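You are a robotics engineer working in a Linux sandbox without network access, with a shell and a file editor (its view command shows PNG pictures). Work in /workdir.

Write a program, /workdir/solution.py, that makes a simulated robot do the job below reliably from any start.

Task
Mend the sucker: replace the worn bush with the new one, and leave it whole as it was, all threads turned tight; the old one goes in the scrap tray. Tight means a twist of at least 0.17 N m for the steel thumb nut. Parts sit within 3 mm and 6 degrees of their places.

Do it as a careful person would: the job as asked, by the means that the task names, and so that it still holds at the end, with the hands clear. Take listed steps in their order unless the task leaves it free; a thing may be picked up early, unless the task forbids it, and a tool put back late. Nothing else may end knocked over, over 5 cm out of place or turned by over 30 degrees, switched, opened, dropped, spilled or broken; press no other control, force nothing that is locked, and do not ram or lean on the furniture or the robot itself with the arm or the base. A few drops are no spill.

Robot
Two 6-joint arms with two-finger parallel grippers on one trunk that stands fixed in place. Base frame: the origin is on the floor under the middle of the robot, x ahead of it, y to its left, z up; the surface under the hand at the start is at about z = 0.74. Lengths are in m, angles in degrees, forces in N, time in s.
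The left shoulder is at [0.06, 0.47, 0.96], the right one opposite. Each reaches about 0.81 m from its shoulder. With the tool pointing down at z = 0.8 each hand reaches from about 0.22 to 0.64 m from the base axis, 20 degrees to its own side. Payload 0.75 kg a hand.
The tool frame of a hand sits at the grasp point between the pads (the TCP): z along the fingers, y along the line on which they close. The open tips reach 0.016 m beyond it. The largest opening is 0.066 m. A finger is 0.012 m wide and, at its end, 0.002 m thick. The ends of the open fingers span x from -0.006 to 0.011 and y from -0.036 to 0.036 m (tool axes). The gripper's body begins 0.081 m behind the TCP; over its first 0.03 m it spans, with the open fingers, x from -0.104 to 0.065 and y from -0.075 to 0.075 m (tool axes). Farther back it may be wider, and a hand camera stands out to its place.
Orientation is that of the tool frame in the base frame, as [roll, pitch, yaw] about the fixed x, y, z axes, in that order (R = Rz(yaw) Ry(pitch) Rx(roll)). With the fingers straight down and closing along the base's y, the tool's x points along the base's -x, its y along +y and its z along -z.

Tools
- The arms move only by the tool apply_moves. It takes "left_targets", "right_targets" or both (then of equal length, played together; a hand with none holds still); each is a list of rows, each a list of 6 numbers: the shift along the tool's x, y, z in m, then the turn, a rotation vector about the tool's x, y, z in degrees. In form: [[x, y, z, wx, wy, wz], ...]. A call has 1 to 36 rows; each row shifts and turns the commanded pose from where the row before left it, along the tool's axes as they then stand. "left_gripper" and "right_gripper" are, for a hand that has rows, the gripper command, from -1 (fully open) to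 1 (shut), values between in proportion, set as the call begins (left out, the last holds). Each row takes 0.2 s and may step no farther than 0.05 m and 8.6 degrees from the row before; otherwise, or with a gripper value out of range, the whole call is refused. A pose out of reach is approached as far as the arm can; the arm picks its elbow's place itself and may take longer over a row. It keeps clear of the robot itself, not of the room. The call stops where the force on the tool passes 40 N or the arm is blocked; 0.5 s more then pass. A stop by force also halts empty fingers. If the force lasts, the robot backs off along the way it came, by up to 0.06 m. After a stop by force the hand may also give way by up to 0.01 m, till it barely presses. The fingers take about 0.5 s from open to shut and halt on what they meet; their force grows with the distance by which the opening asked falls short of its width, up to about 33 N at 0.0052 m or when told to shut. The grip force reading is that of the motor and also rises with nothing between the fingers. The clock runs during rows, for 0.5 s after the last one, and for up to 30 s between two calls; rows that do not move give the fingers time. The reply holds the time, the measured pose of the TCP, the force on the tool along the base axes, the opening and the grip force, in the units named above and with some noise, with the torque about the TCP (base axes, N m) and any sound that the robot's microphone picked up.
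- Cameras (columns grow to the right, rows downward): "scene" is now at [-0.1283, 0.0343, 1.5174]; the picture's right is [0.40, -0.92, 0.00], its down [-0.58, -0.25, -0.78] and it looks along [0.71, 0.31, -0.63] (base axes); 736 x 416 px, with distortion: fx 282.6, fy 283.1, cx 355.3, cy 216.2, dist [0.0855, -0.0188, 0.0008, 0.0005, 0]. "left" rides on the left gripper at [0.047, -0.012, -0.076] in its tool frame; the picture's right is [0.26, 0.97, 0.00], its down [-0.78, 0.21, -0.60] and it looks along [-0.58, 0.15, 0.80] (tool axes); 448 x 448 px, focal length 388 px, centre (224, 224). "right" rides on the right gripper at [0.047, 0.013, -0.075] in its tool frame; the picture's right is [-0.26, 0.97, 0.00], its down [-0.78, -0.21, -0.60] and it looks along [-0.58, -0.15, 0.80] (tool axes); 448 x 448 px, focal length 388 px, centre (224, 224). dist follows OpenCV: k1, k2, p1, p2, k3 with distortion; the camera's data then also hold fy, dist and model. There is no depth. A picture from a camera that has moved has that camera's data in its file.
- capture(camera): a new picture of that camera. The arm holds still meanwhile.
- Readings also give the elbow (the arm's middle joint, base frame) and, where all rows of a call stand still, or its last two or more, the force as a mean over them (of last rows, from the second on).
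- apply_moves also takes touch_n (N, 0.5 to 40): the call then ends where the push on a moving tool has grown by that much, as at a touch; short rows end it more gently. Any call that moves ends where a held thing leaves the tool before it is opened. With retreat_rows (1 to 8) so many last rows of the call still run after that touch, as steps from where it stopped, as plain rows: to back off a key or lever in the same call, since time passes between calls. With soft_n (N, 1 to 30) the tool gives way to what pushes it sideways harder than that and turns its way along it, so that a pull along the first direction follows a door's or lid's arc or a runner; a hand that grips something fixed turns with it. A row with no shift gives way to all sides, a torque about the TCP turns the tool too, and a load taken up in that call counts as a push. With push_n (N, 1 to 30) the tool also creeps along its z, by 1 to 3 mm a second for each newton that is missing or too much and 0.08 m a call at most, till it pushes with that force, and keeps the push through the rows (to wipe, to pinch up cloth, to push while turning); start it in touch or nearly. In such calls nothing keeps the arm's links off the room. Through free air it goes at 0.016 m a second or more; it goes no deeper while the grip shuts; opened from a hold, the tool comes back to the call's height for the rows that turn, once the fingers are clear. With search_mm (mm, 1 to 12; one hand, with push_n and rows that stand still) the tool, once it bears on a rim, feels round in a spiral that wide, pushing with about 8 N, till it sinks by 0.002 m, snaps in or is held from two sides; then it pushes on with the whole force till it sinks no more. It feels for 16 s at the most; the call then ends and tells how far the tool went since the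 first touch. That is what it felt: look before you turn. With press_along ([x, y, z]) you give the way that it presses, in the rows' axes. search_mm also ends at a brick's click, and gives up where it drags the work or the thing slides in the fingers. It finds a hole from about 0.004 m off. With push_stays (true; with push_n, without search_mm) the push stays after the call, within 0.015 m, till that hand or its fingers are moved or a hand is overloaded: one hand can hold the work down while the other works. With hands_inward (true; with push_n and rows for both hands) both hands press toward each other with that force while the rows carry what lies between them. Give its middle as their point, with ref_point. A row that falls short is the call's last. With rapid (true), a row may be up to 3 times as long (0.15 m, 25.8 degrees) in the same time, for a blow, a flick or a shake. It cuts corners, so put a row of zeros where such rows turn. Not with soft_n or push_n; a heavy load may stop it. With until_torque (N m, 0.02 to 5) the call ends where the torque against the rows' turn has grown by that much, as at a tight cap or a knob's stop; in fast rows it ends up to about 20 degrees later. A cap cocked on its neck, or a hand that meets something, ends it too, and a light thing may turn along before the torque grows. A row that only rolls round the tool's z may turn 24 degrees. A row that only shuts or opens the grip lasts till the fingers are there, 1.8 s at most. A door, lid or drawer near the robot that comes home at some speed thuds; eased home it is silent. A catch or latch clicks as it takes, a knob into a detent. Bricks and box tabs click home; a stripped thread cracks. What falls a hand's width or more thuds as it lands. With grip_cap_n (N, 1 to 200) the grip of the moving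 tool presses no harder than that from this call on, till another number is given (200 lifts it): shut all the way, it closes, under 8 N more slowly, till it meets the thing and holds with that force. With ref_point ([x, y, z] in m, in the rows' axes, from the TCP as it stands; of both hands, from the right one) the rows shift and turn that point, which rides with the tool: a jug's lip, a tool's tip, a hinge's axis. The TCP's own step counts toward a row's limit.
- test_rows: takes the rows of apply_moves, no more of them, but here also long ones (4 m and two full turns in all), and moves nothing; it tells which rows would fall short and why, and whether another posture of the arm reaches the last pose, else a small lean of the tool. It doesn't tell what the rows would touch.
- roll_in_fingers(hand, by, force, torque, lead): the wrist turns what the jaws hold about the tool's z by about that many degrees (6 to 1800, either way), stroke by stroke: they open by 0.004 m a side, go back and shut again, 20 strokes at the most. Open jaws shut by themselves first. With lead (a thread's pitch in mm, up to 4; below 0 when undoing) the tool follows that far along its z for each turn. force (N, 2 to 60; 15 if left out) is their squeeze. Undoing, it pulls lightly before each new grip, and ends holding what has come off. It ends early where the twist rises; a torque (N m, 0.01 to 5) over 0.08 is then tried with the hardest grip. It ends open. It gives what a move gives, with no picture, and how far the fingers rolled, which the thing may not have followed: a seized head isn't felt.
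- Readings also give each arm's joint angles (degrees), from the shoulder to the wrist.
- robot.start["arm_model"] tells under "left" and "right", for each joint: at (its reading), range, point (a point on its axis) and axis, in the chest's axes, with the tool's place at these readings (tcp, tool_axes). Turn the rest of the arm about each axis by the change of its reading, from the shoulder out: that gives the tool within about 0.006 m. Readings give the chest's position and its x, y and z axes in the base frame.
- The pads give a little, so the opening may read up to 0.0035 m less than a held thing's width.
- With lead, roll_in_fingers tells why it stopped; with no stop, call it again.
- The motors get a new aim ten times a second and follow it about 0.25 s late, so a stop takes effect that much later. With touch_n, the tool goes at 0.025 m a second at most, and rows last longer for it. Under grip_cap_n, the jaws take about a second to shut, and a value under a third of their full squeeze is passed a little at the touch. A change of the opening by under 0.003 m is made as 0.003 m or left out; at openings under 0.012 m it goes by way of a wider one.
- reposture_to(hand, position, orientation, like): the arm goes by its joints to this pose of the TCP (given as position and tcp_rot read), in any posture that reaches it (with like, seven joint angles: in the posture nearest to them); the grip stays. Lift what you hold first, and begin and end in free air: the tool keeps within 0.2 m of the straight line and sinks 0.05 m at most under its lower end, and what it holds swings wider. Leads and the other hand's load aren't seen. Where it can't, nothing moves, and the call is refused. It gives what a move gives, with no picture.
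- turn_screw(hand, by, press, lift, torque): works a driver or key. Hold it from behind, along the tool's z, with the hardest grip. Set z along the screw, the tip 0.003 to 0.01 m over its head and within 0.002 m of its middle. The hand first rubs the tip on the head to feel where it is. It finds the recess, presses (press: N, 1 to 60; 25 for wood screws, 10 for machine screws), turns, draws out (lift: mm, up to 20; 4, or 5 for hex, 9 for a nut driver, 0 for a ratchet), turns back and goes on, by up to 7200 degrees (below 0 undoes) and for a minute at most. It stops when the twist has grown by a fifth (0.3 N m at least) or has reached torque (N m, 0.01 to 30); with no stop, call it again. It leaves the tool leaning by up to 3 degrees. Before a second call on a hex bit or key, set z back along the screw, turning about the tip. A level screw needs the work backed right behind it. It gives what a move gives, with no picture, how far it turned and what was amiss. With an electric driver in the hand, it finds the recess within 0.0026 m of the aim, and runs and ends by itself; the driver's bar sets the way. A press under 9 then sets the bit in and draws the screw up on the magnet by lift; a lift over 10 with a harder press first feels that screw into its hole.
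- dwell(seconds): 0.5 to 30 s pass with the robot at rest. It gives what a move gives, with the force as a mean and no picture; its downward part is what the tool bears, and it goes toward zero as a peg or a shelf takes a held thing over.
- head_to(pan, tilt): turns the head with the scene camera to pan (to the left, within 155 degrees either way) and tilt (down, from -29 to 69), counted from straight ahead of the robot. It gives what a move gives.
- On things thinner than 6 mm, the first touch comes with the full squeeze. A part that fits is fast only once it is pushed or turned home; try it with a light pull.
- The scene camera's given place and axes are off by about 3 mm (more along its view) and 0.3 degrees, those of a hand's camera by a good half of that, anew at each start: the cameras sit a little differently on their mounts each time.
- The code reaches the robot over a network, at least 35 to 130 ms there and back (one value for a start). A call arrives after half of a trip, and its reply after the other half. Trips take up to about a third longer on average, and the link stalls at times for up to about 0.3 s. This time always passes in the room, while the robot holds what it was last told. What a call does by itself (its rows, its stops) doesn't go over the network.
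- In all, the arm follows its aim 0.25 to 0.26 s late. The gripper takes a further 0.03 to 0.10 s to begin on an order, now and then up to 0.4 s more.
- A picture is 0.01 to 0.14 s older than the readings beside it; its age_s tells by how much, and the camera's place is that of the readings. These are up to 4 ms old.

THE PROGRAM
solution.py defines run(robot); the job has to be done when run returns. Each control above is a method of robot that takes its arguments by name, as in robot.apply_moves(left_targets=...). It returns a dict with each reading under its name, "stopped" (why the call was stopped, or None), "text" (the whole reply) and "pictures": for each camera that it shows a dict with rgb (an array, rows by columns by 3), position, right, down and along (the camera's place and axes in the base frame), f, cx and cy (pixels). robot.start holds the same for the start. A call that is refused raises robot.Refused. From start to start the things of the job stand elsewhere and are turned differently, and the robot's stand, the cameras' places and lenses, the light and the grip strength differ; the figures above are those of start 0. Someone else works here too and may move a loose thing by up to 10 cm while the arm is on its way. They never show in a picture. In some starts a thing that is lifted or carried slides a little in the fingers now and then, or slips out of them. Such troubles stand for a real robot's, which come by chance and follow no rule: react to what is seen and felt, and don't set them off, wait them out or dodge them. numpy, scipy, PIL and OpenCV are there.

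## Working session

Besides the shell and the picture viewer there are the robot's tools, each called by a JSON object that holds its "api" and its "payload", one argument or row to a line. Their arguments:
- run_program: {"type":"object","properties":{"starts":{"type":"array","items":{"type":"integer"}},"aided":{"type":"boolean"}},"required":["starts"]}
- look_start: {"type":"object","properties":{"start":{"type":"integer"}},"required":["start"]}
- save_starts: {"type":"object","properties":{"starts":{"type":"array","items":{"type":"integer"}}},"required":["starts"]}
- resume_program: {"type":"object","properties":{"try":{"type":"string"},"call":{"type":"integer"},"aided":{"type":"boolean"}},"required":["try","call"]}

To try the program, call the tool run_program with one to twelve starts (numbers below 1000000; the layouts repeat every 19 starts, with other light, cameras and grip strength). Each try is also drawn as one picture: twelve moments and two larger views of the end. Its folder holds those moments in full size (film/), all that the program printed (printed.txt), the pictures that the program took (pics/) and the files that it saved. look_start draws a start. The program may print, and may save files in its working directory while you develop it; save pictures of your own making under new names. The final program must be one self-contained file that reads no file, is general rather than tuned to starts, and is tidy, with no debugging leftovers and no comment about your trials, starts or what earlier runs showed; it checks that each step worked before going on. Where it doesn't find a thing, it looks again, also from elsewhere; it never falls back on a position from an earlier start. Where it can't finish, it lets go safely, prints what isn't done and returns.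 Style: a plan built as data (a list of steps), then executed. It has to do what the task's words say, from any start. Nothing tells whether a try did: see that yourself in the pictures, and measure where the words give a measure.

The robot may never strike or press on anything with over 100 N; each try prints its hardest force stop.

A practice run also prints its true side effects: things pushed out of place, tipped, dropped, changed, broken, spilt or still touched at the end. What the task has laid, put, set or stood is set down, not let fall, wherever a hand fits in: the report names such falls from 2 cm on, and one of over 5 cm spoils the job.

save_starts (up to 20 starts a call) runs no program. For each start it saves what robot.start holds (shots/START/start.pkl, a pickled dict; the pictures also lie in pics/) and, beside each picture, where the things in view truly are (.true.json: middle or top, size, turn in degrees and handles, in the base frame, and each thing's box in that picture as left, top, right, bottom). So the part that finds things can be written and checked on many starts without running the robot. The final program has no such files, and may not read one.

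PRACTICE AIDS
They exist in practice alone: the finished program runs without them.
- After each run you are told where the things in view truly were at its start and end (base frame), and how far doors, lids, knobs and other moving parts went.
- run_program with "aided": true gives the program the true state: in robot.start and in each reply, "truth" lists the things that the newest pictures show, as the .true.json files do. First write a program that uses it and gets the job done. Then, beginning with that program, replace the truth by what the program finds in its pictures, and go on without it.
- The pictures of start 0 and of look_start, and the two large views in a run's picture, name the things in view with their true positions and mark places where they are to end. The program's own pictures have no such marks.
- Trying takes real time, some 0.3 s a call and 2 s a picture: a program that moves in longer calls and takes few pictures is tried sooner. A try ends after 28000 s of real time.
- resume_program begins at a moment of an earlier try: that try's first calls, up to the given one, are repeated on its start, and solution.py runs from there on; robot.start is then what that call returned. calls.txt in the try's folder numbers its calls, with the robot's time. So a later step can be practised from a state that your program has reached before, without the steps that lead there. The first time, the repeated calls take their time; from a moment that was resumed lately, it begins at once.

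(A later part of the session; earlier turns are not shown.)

```bash
cd /workdir && cat src/p4_eyes.py
```

```text
# ---------------------------------------------------------------- what is where

ON_BENCH = spread_of([4, 4, 3], [1.2, 1.2, 6])
ON_PIN = spread_of([2, 2, 2], [2, 2, 1])
IN_FINGERS = spread_of([2, 1, 2], [3, 5, 2])
ARM_LENGTH = 700.0
PISTON_PLAY = spread_of([0.4, 0.4, 2], [2.5, 2.5, 1])


def upright(frame):
    return yawed(yaw_of(frame), frame[:3, 3])


def bearing_of(point, origin):
    return np.degrees(np.arctan2(point[1] - origin[1], point[0] - origin[0]))


def level_distance(points, origin):
    return np.linalg.norm(points[..., :2] - origin[:2], axis=-1)


def convincing(fit):
    return fit if fit and fit.score > 0.5 else None


class Bench:
    """The robot's knowledge of the bench, and the looking that keeps it true."""

    def __init__(self, robot):
        self.robot = robot
        self.arms = {side: Arm(robot, side) for side in ("left", "right")}
        self.arm, self.helper = self.arms.values()
        self.fitter = self.arm
        self.parts = make_parts()
        self.piston = self.parts["piston"]
        self.sucker = self.tray = self.room = None
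        self.retaken = False
        self.held, self.hold, self.heading, self.lean = None, None, 0.0, 0

    def seat_of(self, part, rise=0.0):
        return self.sucker @ shift(z=rise) @ part.seat

    def rise_of(self, part):
        return part.place[2, 3] - self.seat_of(part)[2, 3]

    def known_parts(self, but=None):
        if self.held:
            self.held.place = self.arm.tool @ self.hold
        return [part for part in self.parts.values() if part.place is not None and part is not but]

    def obstacles(self, but=None):
        things = [(BODY_BULK, self.sucker)] + [(part.bulk, part.place) for part in self.known_parts(but)]
        return things + ([] if self.tray is None else [(TRAY_BULK, self.tray)])

    def solids(self, view, but=None):
        """All that may hide a part, in the camera's frame."""
        things = [(BODY, self.sucker)] + [(part.shapes, part.place) for part in self.known_parts(but)]
        return [(shapes, inv(view.camera) @ place) for shapes, place in things]

    def sight(self, rough=False):
        """Take a picture, and correct the arm's readings by the sucker if it shows."""
        arm = self.arm
        doubt = arm.doubt()
        view = arm.look()
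        parts = self.known_parts()
        group = [(BODY, np.eye(4))] + [(p.shapes, inv(self.sucker) @ p.place) for p in parts if p.firm]
        loose = [(p.shapes, inv(view.camera) @ p.place) for p in parts if not p.firm]
        axes = np.kron(np.eye(2), self.sucker[:3, :3])
        found = view.fit(group, inv(view.camera) @ self.sucker, axes.T @ doubt @ axes,
                         apply(inv(self.sucker), arm.tool[:3, 3]), loose, 80 if rough else 10, rough)
        view.anchored = found.score > 0.3 and found.count > 100 or found.score > 0.6 and found.count > 40 and not rough
        if view.anchored:
            arm.learn(self.sucker @ inv(found.frame) @ inv(arm.mount), axes @ found.information @ axes.T)
            view.camera = arm.tool @ arm.mount
        if self.held:
            self.see_held(view)
        return view

    def best_fit(self, part, view, places, spread, about, reach=0, swing=False):
        """The best fit of a part near any of the places, if it shows there."""
        solids = self.solids(view, part)
        fits = [view.fit([(part.shapes, np.eye(4))], inv(view.camera) @ place, spread, about, solids, reach, swing)
                for place in places]
        if part.colour is not plain and spread is ON_BENCH:
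            patches = Patches(view, part.colour, solids)
            for found in fits:
                found.cover = patches.cover(part.shapes, found.frame)[0]
                found.merit *= found.cover ** 3
        for found in sorted(fits, key=lambda fit: -fit.merit):
            if found.score > (0.25 if found.cover > 0.8 else 0.35):
                if not view.lacks(apply(found.frame, part.face()), part.colour, solids):
                    return found
        return None

    def see_held(self, view):
        """Find how the held part sits in the fingers, if it shows there."""
        part = self.held
        found = self.best_fit(part, view, [self.arm.tool @ self.hold], IN_FINGERS, part.grip, 16)
        if not found and part.form is BUSH:
            swings = [twist(np.radians([0, 0, 0, 0, swing, 0]), PADS) for swing in (-50, -35, -20, 20, 35, 50)]
            places = [self.arm.tool @ swing @ self.hold for swing in swings]
            found = convincing(self.best_fit(part, view, places, IN_FINGERS, part.grip, 24))
        if found:
            self.hold = self.arm.mount @ found.frame
            self.lean = np.degrees(np.arctan2(self.hold[2, 0], -self.hold[2, 2]))
        part.place = self.arm.tool @ self.hold
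        return found is not None

    def locate(self, part, view):
        """Find a part on its pin or near its last known place on the bench."""
        if part is self.piston and self.held:
            found = self.best_fit(part, view, [part.place, self.seat_of(part, self.rise_of(part))], PISTON_PLAY, UP * 10)
        elif part is self.piston:
            places = [part.place] + [self.seat_of(part, rise) for rise in (0, 4, 8, 12)]
            found = self.best_fit(part, view, places, PISTON_PLAY, UP * 10)
            if not convincing(found):
                tilts = [yawed(way) @ pose(expm([0, 0.075, 0])) @ yawed(-way) for way in range(0, 360, 45)]
                places = [place @ tilt for place in places[1::2] for tilt in tilts]
                found = convincing(self.best_fit(part, view, places, PISTON_PLAY, UP * 10)) or found
        elif part.mounted:
            places = [part.place] + [self.seat_of(part, rise) for rise in (0, 3, 6, 9)]
            found = self.best_fit(part, view, places, ON_PIN, part.middle)
            found = found or self.best_fit(part, view, places[1:], ON_PIN, part.middle, 16)
        else:
            found = self.best_fit(part, view, [upright(part.place)], ON_BENCH, part.middle, 24)
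        if found:
            part.place = view.camera @ found.frame
        return found is not None

    def floor_at(self, point, but):
        """The height of what a part would lie on at a point: the sucker's plate, its body or the bench."""
        plate = self.parts["plate"]
        blocks = [(BODY[0], self.sucker)] + [(PLATE, plate.place)] * (plate is not but)
        return max([TABLE] + [place[2, 3] + block.high[2] for block, place in blocks
                              if (np.abs(apply(inv(place), point)) < block.high)[:2].all()])

    def may_lie_at(self, point):
        """Whether a point is in reach, and on the bare bench, at the sucker or in the tray."""
        near = [(self.sucker, 140)] + ([] if self.tray is None else [(self.tray, 75)])
        if level_distance(point, self.arm.chain.shoulder) > ARM_LENGTH:
            return False
        return (any(level_distance(point, place[:3, 3]) < radius for place, radius in near)
                or self.room[::3, ::3][level_distance(Scene.GRID[::3, ::3], point) < 30].any())

    def vacant(self, part, place):
        """Whether no known thing is at a place, nor one that has been mistaken for the part."""
        taken = [thing for thing in self.obstacles(part) if thing[0] is not TRAY_BULK]
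        taken += [(DECOY_BULK, decoy) for decoy in part.decoys]
        return (distance_to(apply(place, part.middle[None]), taken)[0] > 0
                and abs(self.floor_at(place[:3, 3], part) - place[2, 3]) < 10)

    def likely_places(self, part, view, radius):
        """The places on the bench or the sucker at which a part matches the picture best."""
        points = [point for point in view.ground_points(TABLE + part.height / 2, 48) if self.may_lie_at(point)]
        points += [apply(self.sucker, np.array([x, y, 0])) for x in (-40, 0, 40) for y in (-8, 8)]
        patches, found = Patches(view, part.colour, self.solids(view, part)), []
        for point in points:
            floor = self.floor_at(point, part)
            for turn in [0] if part.round else range(-90, 90, 12):
                place = yawed(bearing_of(point, self.arm.chain.shoulder) + turn, [*point[:2], floor])
                frame = inv(view.camera) @ place
                pixel = view.project(apply(frame, part.middle))
                if level_distance(point, part.place[:3, 3]) > radius or not patches.near(pixel, 26):
                    break
                if part.colour is plain:
                    edges = view.edges([(part.shapes, np.eye(4))], frame)
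                    merit, by = view.best_shift(edges[::1 + len(edges) // 150], frame, 26)
                else:
                    merit, by = patches.cover(part.shapes, frame, 26)
                place[:2, 3] = view.ground_at(pixel + by, floor + part.height / 2)[:2]
                found.append((merit, place))
        found.sort(key=lambda pair: -pair[0])
        places = (place for merit, place in found if merit > 0.5 and self.vacant(part, place))
        return list(itertools.islice(places, 8 if part.colour is plain else 4))

    def scan(self, part, view, radius=np.inf):
        """Search a picture for a part that stands or lies within a radius of its supposed place."""
        options, way = [], (part.tilt, part.crowded)
        for tilt in part.tilts:
            part.lay(tilt)
            places = self.likely_places(part, view, radius)
            fits = [self.best_fit(part, view, places, ON_BENCH, part.middle),
                    self.best_fit(part, view, places[:2], ON_BENCH, part.middle, 12, True)]
            found = max(filter(None, fits), key=lambda fit: fit.merit, default=None)
            if found and found.count > 50 and self.vacant(part, view.camera @ found.frame):
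                distinct = found.least > max(0.75 * found.score, 0.55 if part.form is RING else 0.38)
                if distinct if part.colour is plain else found.cover > 0.65:
                    merit = (found.score + found.least) * found.count ** 0.8 * (found.cover or 1) ** 3
                    options.append((merit, tilt, view.camera @ found.frame))
        if options:
            _, tilt, part.place = max(options, key=lambda option: option[0])
            way, part.mounted = way if tilt == way[0] else (tilt,), False
        part.lay(*way)
        return bool(options)

    def look_at(self, point, distance, turn=0, rough=False):
        """Look at a point from so far, turned by so much from the arm's own bearing."""
        arm = self.arm
        for lean in (0, 10, 20, 30):
            tool = yawed(bearing_of(point, arm.chain.shoulder) + turn) @ pose(leaning(lean))
            tool[:3, 3] = point - apply(tool @ arm.mount, np.array([0, -0.15, 1]) * distance)
            tool[2, 3] = max(tool[2, 3], TRAVEL_HEIGHT)
            if arm.chain.spare(tool) > 0:
                break
        arm.travel(tool, **({} if self.held else {"opening": FULL_OPENING}))
        return self.sight(rough)

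    def views_for(self, part):
        """Pictures of where a part was, of where the head sees its colour, and of the bench all round."""
        point = np.r_[part.last_known[:2, 3], TABLE]
        for turn in (0, 50):
            yield self.look_at(point, 260, turn)
        hints = [] if part.colour is plain else self.scene().places(part.colour, 200, 8 * part.radius ** 2)
        hints = [hint[:3, 3] for hint in hints if self.may_lie_at(hint[:3, 3]) and self.vacant(part, hint)]
        for hint in sorted(hints, key=lambda hint: level_distance(hint, point))[:3]:
            yield self.look_at(hint, 260)
        yield self.look_at(point, 260, -50)
        offsets = ((-130, 0), (90, 0), (0, 150), (0, -150), (-130, 150), (-130, -150), (-250, 60), (0, 280))
        for middle, turn in ((point, 0), (self.sucker[:3, 3], 70)):
            for spot in middle + np.c_[offsets, np.zeros(len(offsets))]:
                if level_distance(spot, self.arm.chain.shoulder) > 250:
                    yield self.look_at(spot, 280, turn)

    def search(self, part, *views):
        """Look for a part all round where it was last known to be, in the given pictures first."""
        if part.doubtful and part.last_known is not None:
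            part.decoys.append(part.place)
        else:
            part.last_known, part.decoys = part.place, []
        for view in itertools.chain(views, self.views_for(part)):
            if part.mounted and self.locate(part, view) or self.scan(part, view):
                part.lost, part.doubtful = False, not part.mounted
                return
        part.decoys = []
        raise Trouble(f"the {part.name} is nowhere to be seen")

    def scene(self):
        return Scene(self.robot.capture(camera="scene")["pictures"]["scene"])

    def calibrate(self):
        """Find the error of the working arm's readings by looking at the sucker from two sides."""
        arm = self.arm
        arm.anchor = self.sucker[:3, 3]
        target = arm.anchor + UP * 60
        seen = [self.look_at(target, 280, 0, rough=True).anchored]
        arm.find_mount()
        seen += [self.look_at(target, 210, turn, rough=True).anchored for turn in (-40, 20)]
        return sum(seen) >= 2
```

```bash
cd /workdir && cat src/p5_hands.py
```

```text
# ---------------------------------------------------------------- handling the parts

NUT_OPENING, LIGHT_GRIP = 33.0, 21.2
HARDEST, TIGHT, TIGHT_ENOUGH, LOOSE = 0.32, 0.25, 0.2, 0.11
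LEAN_BACK, LEAN_AHEAD = -35, 40
HOVER = 18.0


def leans_from(least):
    return np.arange(least, LEAN_AHEAD, 3)


class Hands(Bench):
    """Taking, carrying, fitting and turning parts."""

    def tool_for(self, place, heading, hold=None):
        """The tool's pose with the held part level at a place."""
        return yawed(heading, place[:3, 3]) @ inv(self.hold if hold is None else hold)

    def clearance(self, part, tools):
        """How near the open hand comes to anything but a part, in each of the poses."""
        points = hand_points(part.opening, self.arm.mount[:3, 3])
        near = [thing for thing in self.obstacles(part) if 0 < distance_to(apply(tools[0], PADS[None]), [thing])[0] < 150]
        return distance_to(np.vstack([apply(tool, points) for tool in tools]), near).reshape(len(tools), -1).min(1)

    def stance(self, part, place, leans=leans_from(0), at_seat=False):
        return self.best_stance(part, place, leans, at_seat)[1:]

    def best_stance(self, part, place, leans, at_seat, blocked=()):
        """The cost, heading and lean of the best way to have a part at a place; earlier leans are preferred.

        A well bent arm is the steadier, so the hand leans out to spare the arm some of its reach.
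        Headings at which the hand has been blocked are shunned. A fallen part is laid down
        askew to the arm, where the wrist can lean both ways to turn it up.
        """
        arm = self.arm
        radial = bearing_of(place[:3, 3], arm.chain.shoulder)
        easiest, headings = radial, radial + np.arange(-150, 151, 7.5)
        if not part.round and not (self.held and not at_seat):
            headings = radial + wrap(yaw_of(place) + np.array([0] if part.tilt else [0, 180]) - radial)
        elif at_seat and part.swing < 90:
            middle = self.middle_heading(place)
            headings = middle + np.arange(-part.swing, part.swing + 1, 5)
            easiest = middle if part.form is NUT else radial
        rise, ease = (max(0, part.pin + 10 - part.seat[2, 3]), 35) if at_seat else (15, 20)
        sample = self.tool_for(place, radial, part.hold(0))
        error = arm.reading_for(sample) @ inv(sample)
        options = []
        for lean in leans:
            tools = [self.tool_for(place, heading, part.hold(lean)) for heading in headings]
            clears = np.full(len(tools), np.inf) if at_seat else self.clearance(part, tools)
            for heading, tool, clear in zip(headings, tools, clears):
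                spare = min(arm.chain.spare(error @ shift(z=up) @ tool) for up in (0, rise))
                cost = abs(lean - leans[0]) + 0.05 * abs(heading - easiest)
                cost += 0.2 * max(0, abs(heading - radial) - 90) + 10 * max(0, abs(heading - radial) - 150)
                cost += 4 * max(0, 12 - clear) + 6 * max(0, 4 - clear) + 0.6 * max(0, ease - spare) + 3 * max(0, 12 - spare)
                cost += 5 * max(0, 15 - arm.chain.wrist_bend(error @ tool))
                cost += 0.3 * max(0, 55 - abs(heading - radial)) * bool(self.held and part.tilt)
                cost += 25 * sum(abs(heading - other) < 6 for other in blocked)
                options.append((cost + 1.2 * max(0, lean - 12) * (at_seat and part.form is NUT), heading, lean))
        return min(options)

    def middle_heading(self, place):
        """The way along the sucker's x axis that is nearer to the arm's own bearing."""
        radial = bearing_of(place[:3, 3], self.arm.chain.shoulder)
        return radial + wrap(yaw_of(self.sucker) - radial, 180)

    def way_to_take(self, part, least_lean, blocked):
        """The stance for taking a part: a fallen one so that it can be turned up, a crowded one as there is room."""
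        leans = np.arange(LEAN_BACK, LEAN_AHEAD + 1, 5)[::np.sign(part.tilt)] if part.tilt else leans_from(least_lean)
        ways = (0, 1, -1) if part.form is PLATE else (0, 1) if part.form is BUSH or part.tilt % 180 else (0,)
        options = []
        for crowded in (0,) if part.mounted else ways:
            part.lay(part.tilt, crowded)
            shunned = [heading for way, heading in blocked if way == crowded]
            cost, heading, lean = self.best_stance(part, part.place, leans_from(0) if crowded else leans, part.mounted, shunned)
            options.append((cost + (35 if part.tilt else 15) * abs(crowded), crowded, heading, lean))
        _, crowded, heading, lean = min(options)
        part.lay(part.tilt, crowded)
        return heading, lean

    def reach_for(self, part, least_lean=0):
        """Put the open fingers round a part."""
        arm, blocked = self.arm, []
        for _ in range(8):
            heading, lean = self.way_to_take(part, least_lean, blocked)
            hold, planned, way = part.hold(lean), part.place, (part.tilt, part.crowded)
            above = max(30, part.height - part.grip[2] + 18, part.pin - part.seat[2, 3] if part.mounted else 0)
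            back = apply(yawed(heading), np.array([0 if part.mounted else -0.7 * max(0, lean - 15), 0, above]))
            arm.travel(shift(*back) @ self.grasp(part, heading, hold), opening=part.opening)
            view = self.sight()
            if not (self.scan(part, view, 35) if part.doubtful else self.locate(part, view)):
                self.search(part, *[] if part.mounted else [view])
                continue
            step = gap(part.place, planned)
            if (part.tilt, part.crowded) != way or np.hypot(*step[:2]) > 12 or part.tilt % 180 and abs(step[5]) > 0.5:
                continue
            part.doubtful = False
            miss = arm.miss(shift(z=7) @ self.grasp(part, heading, hold), PADS)
            aside = shift(*miss[:2], -4) @ arm.command
            arm.send(arm.straight(arm.command, aside, 15) + arm.straight(aside, shift(*miss) @ arm.command, 8))
            if self.locate(part, self.sight()):
                tool = self.grasp(part, heading, hold)
                if arm.creep(tool, force=3, near=1) < 2.5:
                    arm.settle(tool)
                    self.hold, self.heading, self.lean = hold, heading, lean
                    return
                blocked.append((part.crowded, heading))
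                arm.relax()
        raise Trouble(f"the fingers could not be put round the {part.name}")

    def grasp(self, part, heading, hold):
        """The tool's pose for taking a part where it is now."""
        if not part.round:
            heading += wrap(yaw_of(part.place) - heading, 180)
        return self.tool_for(shift(*apply(part.place, UP * part.grip[2]) - UP * part.grip[2]), heading, hold)

    def shut_on(self, part):
        """Take hold of a part."""
        arm = self.arm
        arm.grip(0)
        if not part.waist - 4.5 < arm.width < part.width + (4 if part.crowded else 1.5):
            arm.grip(part.opening)
            part.doubtful = not part.mounted
            raise Trouble(f"the fingers missed the {part.name}")
        arm.relax()
        self.hold = shift(*(inv(arm.tool) @ part.place)[:3, 3] * [1, 0, 1]) @ pose(self.hold[:3, :3])
        self.held, arm.holding, part.firm = part, True, False

    def release(self):
        """Count the held part as standing by itself from now on."""
        self.arm.relax()
        self.held.place, self.held, self.arm.holding = self.arm.tool @ self.hold, None, False

    def let_go(self, above=30):
        """Open the fingers and draw them up."""
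        opening = self.held.opening
        self.release()
        self.arm.grip(opening)
        self.arm.move_by(z=above, stride=8)

    def pick_up(self, part, least_lean=0):
        """Take a part off its pin or off the bench."""
        arm = self.arm
        self.reach_for(part, least_lean)
        self.shut_on(part)
        if part.mounted:
            if not self.draw_off(part):
                raise Trouble(f"the {part.name} does not come off")
        elif arm.creep(shift(z=20) @ arm.tool, force=8, stride=8, near=6) > 10:
            self.let_go()
            part.lost = part.doubtful = True
            raise Trouble(f"the {part.name} does not lift")
        else:
            self.sight()

    def draw_off(self, part, pulls=5):
        """Lift the held part off its pin; if it does not come, leave it as it was."""
        arm, start, foot = self.arm, self.arm.tool, part.place[2, 3]
        top = TABLE + STUD_TOP
        if part.form is not NUT:
            top = max(TABLE + PISTON_TOP + 9, apply(self.piston.place, UP * self.piston.height)[2])
        for _ in range(pulls):
            end = shift(z=top + 4 - (start @ self.hold)[2, 3]) @ start
            if arm.creep(end, force=part.force, stride=4, wiggle=part.wiggle, near=2) < 4:
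                self.sight()
                if part.place[2, 3] > top - 1.5:
                    part.mounted = False
                    return True
        arm.creep(shift(z=foot - (start @ self.hold)[2, 3]) @ start, force=1, near=1.5)
        return False

    def fetch(self, part, least_lean, most_lean=LEAN_AHEAD):
        """Have a part upright in the fingers, with their lean within bounds."""
        for _ in range(8):
            if self.held is not part:
                self.pick_up(part, least_lean)
            else:
                self.sight()
            if not part.tilt and not part.crowded and least_lean - 5 < self.lean <= most_lean:
                return
            self.park()
        raise Trouble(f"the {part.name} cannot be taken the right way")

    def free_spot(self, part, near, arms):
        """The bare place nearest to a point where the arms can easily set down or take a part."""
        cells, room = Scene.GRID[::3, ::3].reshape(-1, 2), self.room[::3, ::3].ravel()
        points = np.c_[cells, np.full(len(cells), TABLE)]
        clear = np.minimum(room, distance_to(points, self.obstacles(part)))
        cost = np.linalg.norm(cells - near[:2], axis=1) + 20 * np.maximum(0, part.radius + 42 - clear)
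        cost += 20 * np.maximum(0, 125 - np.linalg.norm(cells - self.sucker[:2, 3], axis=1))
        for arm in arms:
            cost += 5 * np.maximum(0, np.abs(np.linalg.norm(cells - arm.chain.shoulder[:2], axis=1) - 440) - 120)
        return shift(*points[cost.argmin()])

    def set_down(self, place, play=4, ground=plain):
        """Stand the held part at a place, by feel."""
        arm, part = self.arm, self.held
        heading, _ = self.stance(part, place, [self.lean])
        arm.travel(shift(z=6 + play) @ self.tool_for(place, heading))
        view = self.sight()
        if view.lacks(apply(inv(view.camera) @ place, circle(0, 0, part.radius + 8)[:, :3]), ground, self.solids(view)):
            raise Trouble(f"the place for the {part.name} is not as it was")
        depth = part.place[2, 3] - place[2, 3] + play
        if arm.creep(shift(z=-depth) @ arm.tool, self.hold[:3, 3], force=3, stride=4) > 2 * play + 4:
            if not self.see_held(self.sight()):
                self.let_go()
                part.lost = True
            raise Trouble(f"something is in the way of the {part.name}")
        self.let_go()
        part.place = shift(z=place[2, 3] - part.place[2, 3]) @ upright(part.place)

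    def turn_over(self, part):
        """Take the fallen part in the fingers as turned toward upright, by as much as the hand can lean."""
        turn = np.clip(part.tilt, LEAN_BACK - self.lean, LEAN_AHEAD - self.lean)
        if abs(turn) > 50 and not part.crowded:
            lying = self.hold @ part.rest
            part.lay(part.tilt - turn)
            self.hold, self.lean = lying @ inv(part.rest), self.lean + turn

    def park(self):
        """Put the held part on the bench, between the sucker and the robot."""
        part, fallen = self.held, bool(self.held.tilt)
        self.turn_over(part)
        toward = yawed(bearing_of(self.arm.chain.shoulder, self.sucker[:3, 3]), self.sucker[:3, 3])
        self.set_down(self.free_spot(part, apply(toward, np.array([215 if fallen else 125, 0, 0])), [self.arm]))
        part.lay(min(part.tilts, key=lambda tilt: abs(tilt - part.tilt)))
        view = self.sight()
        if not (self.scan(part, view, 35) if fallen else self.locate(part, view)):
            self.search(part, view)

    def pin_of(self, part, view):
        """The top of the pin that a part goes over, as a place."""
        if part.pin == PISTON_TOP:
            self.locate(self.piston, view)
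            return self.piston.place @ shift(z=self.piston.height)
        return self.seat_of(part, part.pin - part.seat[2, 3])

    def depth_of(self, part, pin):
        """How far a part is down its pin at least."""
        return min(pin[2, 3], TABLE + part.pin + 1) - part.place[2, 3]

    def thread_on(self, part, depth):
        """Bring the held part down over its pin; where it bears on the pin's top, feel for the hole."""
        arm = self.arm
        for k in range(5):
            pin = self.pin_of(part, self.sight())
            if part.place[2, 3] > pin[2, 3] + 7:
                arm.creep(self.tool_for(shift(z=4) @ pin, self.heading), self.hold[:3, 3], force=2, near=1.5)
                pin = self.pin_of(part, self.sight())
            if self.depth_of(part, pin) < -1:
                arm.settle(self.tool_for(pin, self.heading), self.hold[:3, 3], level=1.2)
            down = shift(*pin[:2, 3], part.place[2, 3] + self.depth_of(part, pin) - depth - 2)
            arm.creep(self.tool_for(down, self.heading), self.hold[:3, 3], force=1.5, stride=2)
            pin = self.pin_of(part, self.sight())
            if k and self.depth_of(part, pin) < depth - 2 and np.hypot(*gap(part.place, pin)[:2]) < 4.5:
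                arm.press(6, search_mm=5)
                pin = self.pin_of(part, self.sight())
            if self.depth_of(part, pin) > depth - 2 and np.hypot(*gap(part.place, pin)[:2]) < 6:
                part.mounted = part.form is not NUT or self.takes_thread(part)
                if part.mounted:
                    return
            arm.relax()
            arm.move_by(z=25 + pin[2, 3] - part.place[2, 3], stride=6)
            self.sight()
            if self.lean < self.stance(part, self.seat_of(part), at_seat=True)[1] - 6:
                break
            arm.travel(self.tool_for(shift(*pin[:2, 3], TABLE + part.pin + HOVER), self.heading))
        raise Trouble(f"the {part.name} does not go onto its pin")

    def takes_thread(self, nut):
        """Give the held nut a first turn, and try with a light pull whether it is fast."""
        self.arm.roll(self.sweep(nut))
        self.arm.creep(shift(z=7) @ self.arm.tool, force=2.5, stride=2.5, near=1.5)
        self.sight()
        return self.rise_of(nut) < THREAD_LENGTH + 4

    def push_home(self, part):
        """Work the held part down its pin into its seat."""
        arm = self.arm
        for k in range(9):
            aside = yawed(137 * k) @ shift(0.7 * np.sqrt(k))
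            seat = shift(*aside[:3, 3]) @ self.seat_of(part, -2)
            force, before = part.force * min(1, (k + 1) / 4), arm.tool[2, 3]
            arm.creep(self.tool_for(seat, self.heading), self.hold[:3, 3], force=force, wiggle=part.wiggle)
            self.sight()
            stuck = k > 2 and arm.tool[2, 3] > before - 1
            if self.rise_of(part) < (5 if stuck else 1.2):
                return
            arm.relax()
        raise Trouble(f"the {part.name} does not go home")

    def press_on(self, part, force):
        """Press on the middle of a part on its pin with the shut fingertips."""
        arm = self.arm
        heading, lean = self.stance(part, part.place, at_seat=True)
        hold = inv(pose(leaning(lean), UP * part.form.mouth - leaning(lean) @ TIPS))
        arm.travel(shift(z=30) @ self.tool_for(part.place, heading, hold), opening=part.opening)
        if not self.locate(part, self.sight()):
            part.lost = True
            raise Trouble(f"the {part.name} is not on its pin")
        tool = self.tool_for(shift(*apply(part.place, UP * part.form.mouth) - UP * part.form.mouth), heading, hold)
        arm.grip(0)
        arm.creep(shift(z=9) @ tool, TIPS, force=2, near=2)
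        arm.settle(tool, TIPS, level=1.2)
        arm.creep(shift(z=-3) @ tool, TIPS, force=4)
        arm.press(force, 15)
        arm.move_by(z=35, stride=8)
        arm.grip(part.opening)

    def carry_to_pin(self, part):
        """Fetch a part and hold it over its pin."""
        seat = self.seat_of(part)
        lean = self.stance(part.standing(), seat, at_seat=True)[1]
        self.fetch(part, lean, lean + 10)
        self.heading = self.stance(part, seat, [self.lean], at_seat=True)[0]
        top = STUD_TOP if part.form is NUT else PISTON_TOP + self.rise_of(self.piston)
        self.arm.travel(self.tool_for(self.seat_of(part, top + HOVER - part.seat[2, 3]), self.heading))

    def sweep(self, nut):
        """How far the hand may roll either way at a nut without meeting the piston."""
        return min(45, 65 - abs(self.heading - self.middle_heading(nut.place)))

    def steady(self, nut, roll):
        """Have the open hand round a nut, rolled by so much and without strain."""
        arm = self.arm
        tool = self.tool_for(self.seat_of(nut, self.rise_of(nut)), self.heading, nut.hold(self.lean)) @ yawed(roll)
        arm.roll_to(tool, NUT_OPENING)
        for _ in range(3):
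            miss = arm.miss(tool, PADS)
            level = -3 < miss[2] < 2 + min(2.5, self.rise_of(nut))
            if level and np.hypot(*miss[:2]) < 3:
                return
            if not level:
                arm.creep(tool, force=2, stride=2, near=2)
            arm.settle(tool, tries=4)
            arm.relax()

    def stroke(self, nut, start, end, opening):
        """Turn a nut by one roll of the wrist; gives how far the hand rose meanwhile."""
        self.steady(nut, start)
        height, rise = self.arm.tool[2, 3], self.rise_of(nut) - THREAD_PITCH * (end - start) / 360
        self.arm.roll(end - start, wait=2, opening=opening)
        if self.arm.width < nut.width - 4.5 or np.hypot(*(apply(self.arm.tool, PADS) - nut.place[:3, 3])[:2]) > 9:
            raise Trouble(f"the fingers have come off the {nut.name}")
        nut.place = self.seat_of(nut, np.clip(rise, 0, THREAD_LENGTH))
        return self.arm.tool[2, 3] - height

    def strokes_for(self, nut, length):
        return int(np.ceil(max(0, length) / THREAD_PITCH * 180 / self.sweep(nut)))

    def wrench(self, nut, way):
        """Turn a nut on (1) or off (-1) in small steps with the hardest grip; gives the highest twist that it took.

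        A leaning hand strains against the stud more with each step, and that share is not counted.
        """
        arm = self.arm
        self.steady(nut, -25 * way)
        arm.roll(8 * way)
        free, highest = arm.twisting(), 0.0
        arm.grip(0)
        for k in range(9):
            arm.roll(3.5 * way)
            twist = way * (arm.twisting() - free)
            highest = max(highest, twist - 0.018 * k)
            if twist >= HARDEST:
                break
        arm.grip(NUT_OPENING)
        return highest

    def ease(self, nut):
        """Turn a stuck nut off with the fingertips pressing the plate down."""
        arm = self.arm
        self.steady(nut, 20)
        arm.creep(shift(z=-10) @ arm.tool, force=8)
        arm.grip(0)
        arm.send([arm.command @ yawed(-3 * k) for k in range(1, 11)])
        arm.relax()
        arm.grip(NUT_OPENING)

    def reach_nut(self, nut):
        """Put the open fingers round a nut on its stud."""
        known = self.rise_of(nut)
        self.reach_for(nut)
        if not nut.mounted:
            raise Trouble(f"the {nut.name} is not on its stud")
        nut.place = self.seat_of(nut, np.clip(known if nut.firm else self.rise_of(nut), 0, THREAD_LENGTH))

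    def run_down(self, nut, strokes):
        """Turn a nut on by so many strokes with a light grip, and then on till it is tight."""
        sweep, twists = self.sweep(nut), []
        for _ in range(8):
            for _ in range(strokes):
                self.stroke(nut, -sweep, sweep, LIGHT_GRIP)
            twists.append(self.wrench(nut, 1))
            if twists[-1] >= TIGHT or sum(twist >= TIGHT_ENOUGH for twist in twists) >= 2:
                self.arm.move_by(z=30, stride=8)
                return self.check_seat(nut)
            strokes = 3 * (twists[-1] < LOOSE)
        raise Trouble(f"the {nut.name} does not get tight")

    def seated(self, part, view):
        return self.locate(part, view) and self.rise_of(part) < (2 if part.form in (BUSH, PLATE) else 3)

    def check_seat(self, part):
        """Look whether a part is home, from where the hand is or else from the front."""
        if not (self.seated(part, self.sight()) or self.seated(part, self.look_at(part.place[:3, 3], 150))):
            raise Trouble(f"the {part.name} is not in its seat")
        part.place, part.firm = self.seat_of(part), part.form in (BUSH, PLATE, NUT)
```

```bash
cd /workdir && cat src/p6_job.py src/p7_run.py; cat build.sh
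```

```text
# ---------------------------------------------------------------- the steps of the job
# Each step goes on from whatever state it finds, so that it can be tried again.

class Job(Hands):

    def stow(self, arm):
        """Draw an arm back before its own shoulder."""
        tool = pose(leaning(0), [330, arm.chain.shoulder[1] * 0.77, TABLE + 260])
        arm.travel(tool)

    def survey(self):
        """Find the sucker, the tray, the new bush and the bare parts of the bench."""
        for arm in self.arms.values():
            arm.relax()
        scenes = [Scene(self.robot.start["pictures"]["scene"])]
        suckers = scenes[0].suckers()
        if not suckers:
            for arm in self.arms.values():
                self.stow(arm)
            scenes.append(self.scene())
            suckers = scenes[-1].suckers()
        if not suckers:
            raise Trouble("the sucker is nowhere to be seen")
        self.sucker = suckers[0]
        self.arm, self.helper = sorted(self.arms.values(), key=lambda arm: np.linalg.norm(arm.chain.shoulder - self.sucker[:3, 3]))
        self.fitter = self.arm
        self.stow(self.helper)
        scenes.append(self.scene())
        self.mount_all()
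        if not self.calibrate():
            raise Trouble("the hand's camera does not show the sucker")
        self.sucker = self.arm.shed_world_error() @ self.sucker
        self.mount_all()
        self.room = np.max([scene.room() for scene in scenes + [self.scene()]], axis=0)
        spare = self.parts["new bush"]
        for scene in scenes:
            self.tray = next(iter(scene.trays()), self.tray)
            bushes = [place for place in scene.places(brass, 250, 2200) if 40 < np.linalg.norm(gap(place, self.sucker)[:2]) < 330]
            spare.place = next(iter(bushes), spare.place)
        if spare.place is None:
            spare.place = self.sucker
            self.search(spare)

    def mount_all(self):
        for part in self.parts.values():
            if part.name != "new bush":
                part.place, part.mounted, part.firm = self.seat_of(part), True, True

    def take_off(self, name):
        part = self.parts[name]
        if name == "cup":
            self.piston.firm = self.parts["ring"].firm = False
        if part.mounted and self.held is not part:
            self.pick_up(part)
        if self.held:
            self.park()

    def press_piston(self):
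        """Push the piston down into the body and set it upright."""
        arm, piston = self.arm, self.piston
        for _ in range(3):
            if not self.locate(piston, self.look_at(self.sucker[:3, 3] + UP * 80, 150)):
                raise Trouble("the piston is not to be seen")
            tip = apply(inv(self.sucker) @ piston.place, UP * piston.height)
            if tip[2] < PISTON_TOP + 2 and np.hypot(*tip[:2]) < 4:
                return
            self.reach_for(piston)
            self.shut_on(piston)
            arm.creep(self.tool_for(self.seat_of(piston, -1), self.heading), force=piston.force, wiggle=piston.wiggle)
            self.let_go()
            piston.place = self.seat_of(piston)
        raise Trouble("the piston does not go down")

    def loosen(self, name):
        """Break a nut loose and turn it clear of the plate."""
        nut = self.parts[name]
        self.reach_nut(nut)
        for number in range(10):
            twist = self.wrench(nut, -1)
            if twist < LOOSE:
                for _ in range(4):
                    self.stroke(nut, self.sweep(nut), -self.sweep(nut), 0)
                return
            if number >= 2 or number and twist >= TIGHT:
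                self.ease(nut)
        raise Trouble(f"the {name} does not come loose")

    def unscrew(self, name):
        """Run a nut up its thread, lift it off and stand it on the bench."""
        nut = self.parts[name]
        if nut.mounted:
            self.reach_nut(nut)
            nut.firm, sweep = False, self.sweep(nut)
            for number in range(self.strokes_for(nut, THREAD_LENGTH + 3 - self.rise_of(nut))):
                near_top = self.rise_of(nut) > THREAD_LENGTH - 0.8
                self.stroke(nut, sweep, 0 if near_top and number % 3 == 0 else -sweep, 0)
                if near_top:
                    self.shut_on(nut)
                    if self.draw_off(nut, 1):
                        break
                    self.release()
                    nut.place = self.seat_of(nut, THREAD_LENGTH)
            else:
                raise Trouble(f"the {name} does not come off its thread")
        if self.held:
            self.park()

    def find_tray(self):
        """Look where the tray is now; gives how far it has moved."""
        last, self.tray = self.tray, next(iter(self.scene().trays()), None)
        if self.tray is None:
            self.stow(self.arm)
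            self.tray = next(iter(self.scene().trays()), None)
        if self.tray is None:
            raise Trouble("the scrap tray is nowhere to be seen")
        return np.inf if last is None else np.linalg.norm(gap(self.tray, last)[:2])

    def change_hands(self):
        self.stow(self.arm)
        self.arm, self.helper = self.helper, self.arm

    def in_tray(self, part):
        return self.held is not part and level_distance(part.place[:3, 3], self.tray[:3, 3]) < 45

    def scrap(self, name):
        """Take a part off and stand it in the scrap tray, with the other hand if that lies too far.

        A part that has fallen into the tray is taken up once more and set down properly.
        """
        part = self.parts[name]
        if self.tray is None:
            self.find_tray()
        if not self.in_tray(part) or part.doubtful and not self.retaken:
            self.retaken = self.in_tray(part)
            if self.stance(part.standing(), self.tray)[1] > 15 and self.arm is self.fitter:
                self.hand_over(part)
            self.fetch(part, self.stance(part.standing(), self.tray)[1])
            for _ in range(3):
                heading, _ = self.stance(part, self.tray, [self.lean])
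                self.arm.travel(self.tool_for(shift(z=140) @ self.tray, heading))
                if self.find_tray() < 15:
                    break
            self.set_down(shift(z=TRAY_FLOOR - TABLE) @ self.tray, 10, red)
            if not self.locate(part, self.sight()):
                part.lost = True
                raise Trouble(f"the {name} is not to be seen in the tray")
        if self.arm is not self.fitter:
            self.change_hands()

    def hand_over(self, part):
        """Leave a part where the other hand reaches it, and go on with that hand."""
        if not self.in_tray(part):
            self.fetch(part, 0)
            between = (self.sucker[:3, 3] + self.tray[:3, 3]) / 2
            self.set_down(self.free_spot(part, between, self.arms.values()))
        self.change_hands()
        self.calibrate()

    def put_on(self, name):
        """Slide a part down its pin into its seat."""
        part = self.parts[name]
        self.start_on_pin(part, 6)
        self.push_home(part)
        self.let_go(PISTON_TOP + 10 - part.seat[2, 3])
        self.check_seat(part)

    def start_on_pin(self, part, depth):
        """Have a part in the fingers, and so far down its pin at least."""
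        if part.mounted and self.held is not part:
            self.reach_for(part)
            self.shut_on(part)
        if not part.mounted:
            self.carry_to_pin(part)
            self.thread_on(part, depth)

    def screw_on(self, name):
        """Start a nut on its stud, run it down and turn it tight."""
        nut, fresh = self.parts[name], not self.parts[name].mounted
        self.start_on_pin(nut, 4.6)
        self.release()
        nut.place = self.seat_of(nut, THREAD_LENGTH if fresh else np.clip(self.rise_of(nut), 0, THREAD_LENGTH))
        self.run_down(nut, self.strokes_for(nut, self.rise_of(nut) + 0.2))

    def tighten(self, name):
        """Try a nut again, now that both bear on the plate."""
        nut = self.parts[name]
        self.reach_nut(nut)
        self.run_down(nut, 0)

    def snap_on(self, name):
        """Set a part on the piston's stem, and press it down with the fingertips till it snaps."""
        arm, part = self.arm, self.parts[name]
        if not part.mounted:
            arm.sounds = ""
            self.start_on_pin(part, 4.6)
            self.let_go()
        for force in (18, 24, 30):
            if "snap" not in arm.sounds:
                self.press_on(part, force)
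        if "snap" not in arm.sounds:
            raise Trouble(f"the {name} does not snap on")
        self.check_seat(part)

    def stand_clear(self):
        """Look the sucker over from above, and draw the hand back."""
        view = self.look_at(self.sucker[:3, 3] + UP * 80, 170)
        for name in ("first nut", "second nut", "cup"):
            part = self.parts[name]
            if not self.locate(part, view) or abs(self.rise_of(part)) > 3:
                raise Trouble(f"the {name} is not in its seat")
        self.stow(self.arm)

    def raise_hand(self):
        """Get the hand up into free air, leaving on its pin what is on it."""
        arm, part = self.arm, self.held
        arm.relax()
        if part and not arm.holding:
            part.place, part.lost, self.held = arm.tool @ self.hold, True, None
        elif part and part.mounted:
            self.let_go(0)
        if not self.held and arm.opening < arm.width + 3:
            arm.grip(arm.width + GAPE)
        arm.move_by(z=max(0, TRAVEL_HEIGHT - arm.tool[2, 3]), stride=6)

    def recover(self):
        """After a trouble, raise the hand and find again what was lost."""
        self.raise_hand()
        for part in self.parts.values():
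            if part.lost:
                self.retrieve(part)

    def retrieve(self, part):
        """Find a part that was dropped, on its pin or elsewhere."""
        below, seat = shift(*part.place[:2, 3], TABLE) @ yawed(yaw_of(part.place)), self.seat_of(part)
        part.lay(0)
        part.mounted = np.hypot(*gap(below, seat)[:2]) < 60
        part.place = self.seat_of(part, np.clip(self.rise_of(part), 0, part.pin - part.seat[2, 3] - 3))
        if not (part.mounted and any(self.locate(part, self.look_at(seat[:3, 3], 150, turn)) for turn in (0, 40))):
            part.place, part.mounted = below, False
            self.search(part)
        part.lost = False

    def give_up(self):
        """Set down what is held and draw the hand back, as far as that can be done safely."""
        try:
            self.raise_hand()
            if self.held:
                self.park()
            self.stow(self.arm)
        except (Trouble, self.robot.Refused) as trouble:
            print(f"the hand is not clear: {trouble}")


TRIES = 5
PLAN = [
    (Job.survey,),
    (Job.take_off, "cup"),
    (Job.take_off, "ring"),
    (Job.press_piston,),
    (Job.loosen, "second nut"),
    (Job.loosen, "first nut"),
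    (Job.unscrew, "first nut"),
    (Job.unscrew, "second nut"),
    (Job.take_off, "plate"),
    (Job.scrap, "worn bush"),
    (Job.press_piston,),
    (Job.put_on, "new bush"),
    (Job.put_on, "plate"),
    (Job.screw_on, "second nut"),
    (Job.screw_on, "first nut"),
    (Job.tighten, "second nut"),
    (Job.tighten, "first nut"),
    (Job.put_on, "ring"),
    (Job.snap_on, "cup"),
    (Job.stand_clear,),
]


def title(step, *arguments):
    return " ".join([step.__name__.replace("_", " "), *arguments])


def attempt(job, step, *arguments):
    """Do one step of the plan, recovering and trying again after a trouble."""
    for number in range(TRIES):
        try:
            if number:
                job.recover()
            step(job, *arguments)
            return True
        except (Trouble, job.robot.Refused, ValueError, cv2.error) as trouble:
            print(f"{title(step, *arguments)}: {trouble}")
    return False


def run(robot):
    job = Job(robot)
    for number, entry in enumerate(PLAN):
        if not attempt(job, *entry):
            job.give_up()
            print("Not done:", ", ".join(title(*entry) for entry in PLAN[number:]))
            return
    print("The sucker is mended, and the worn bush is in the scrap tray.")
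#!/bin/bash
# usage: build.sh            final program
#        build.sh 'PY'       practice build with extra settings
cd /workdir
cat src/p1_shapes.py src/p1b_parts.py src/p2_vision.py src/p2b_scene.py src/p3_arm.py src/p4_eyes.py src/p5_hands.py src/p6_job.py src/p7_run.py > solution.py
if [ $# -gt 0 ]; then echo "$1" >> solution.py; cat src/dev.py >> solution.py; fi
python3 -c "import solution" && rm -rf trace.txt __pycache__
```

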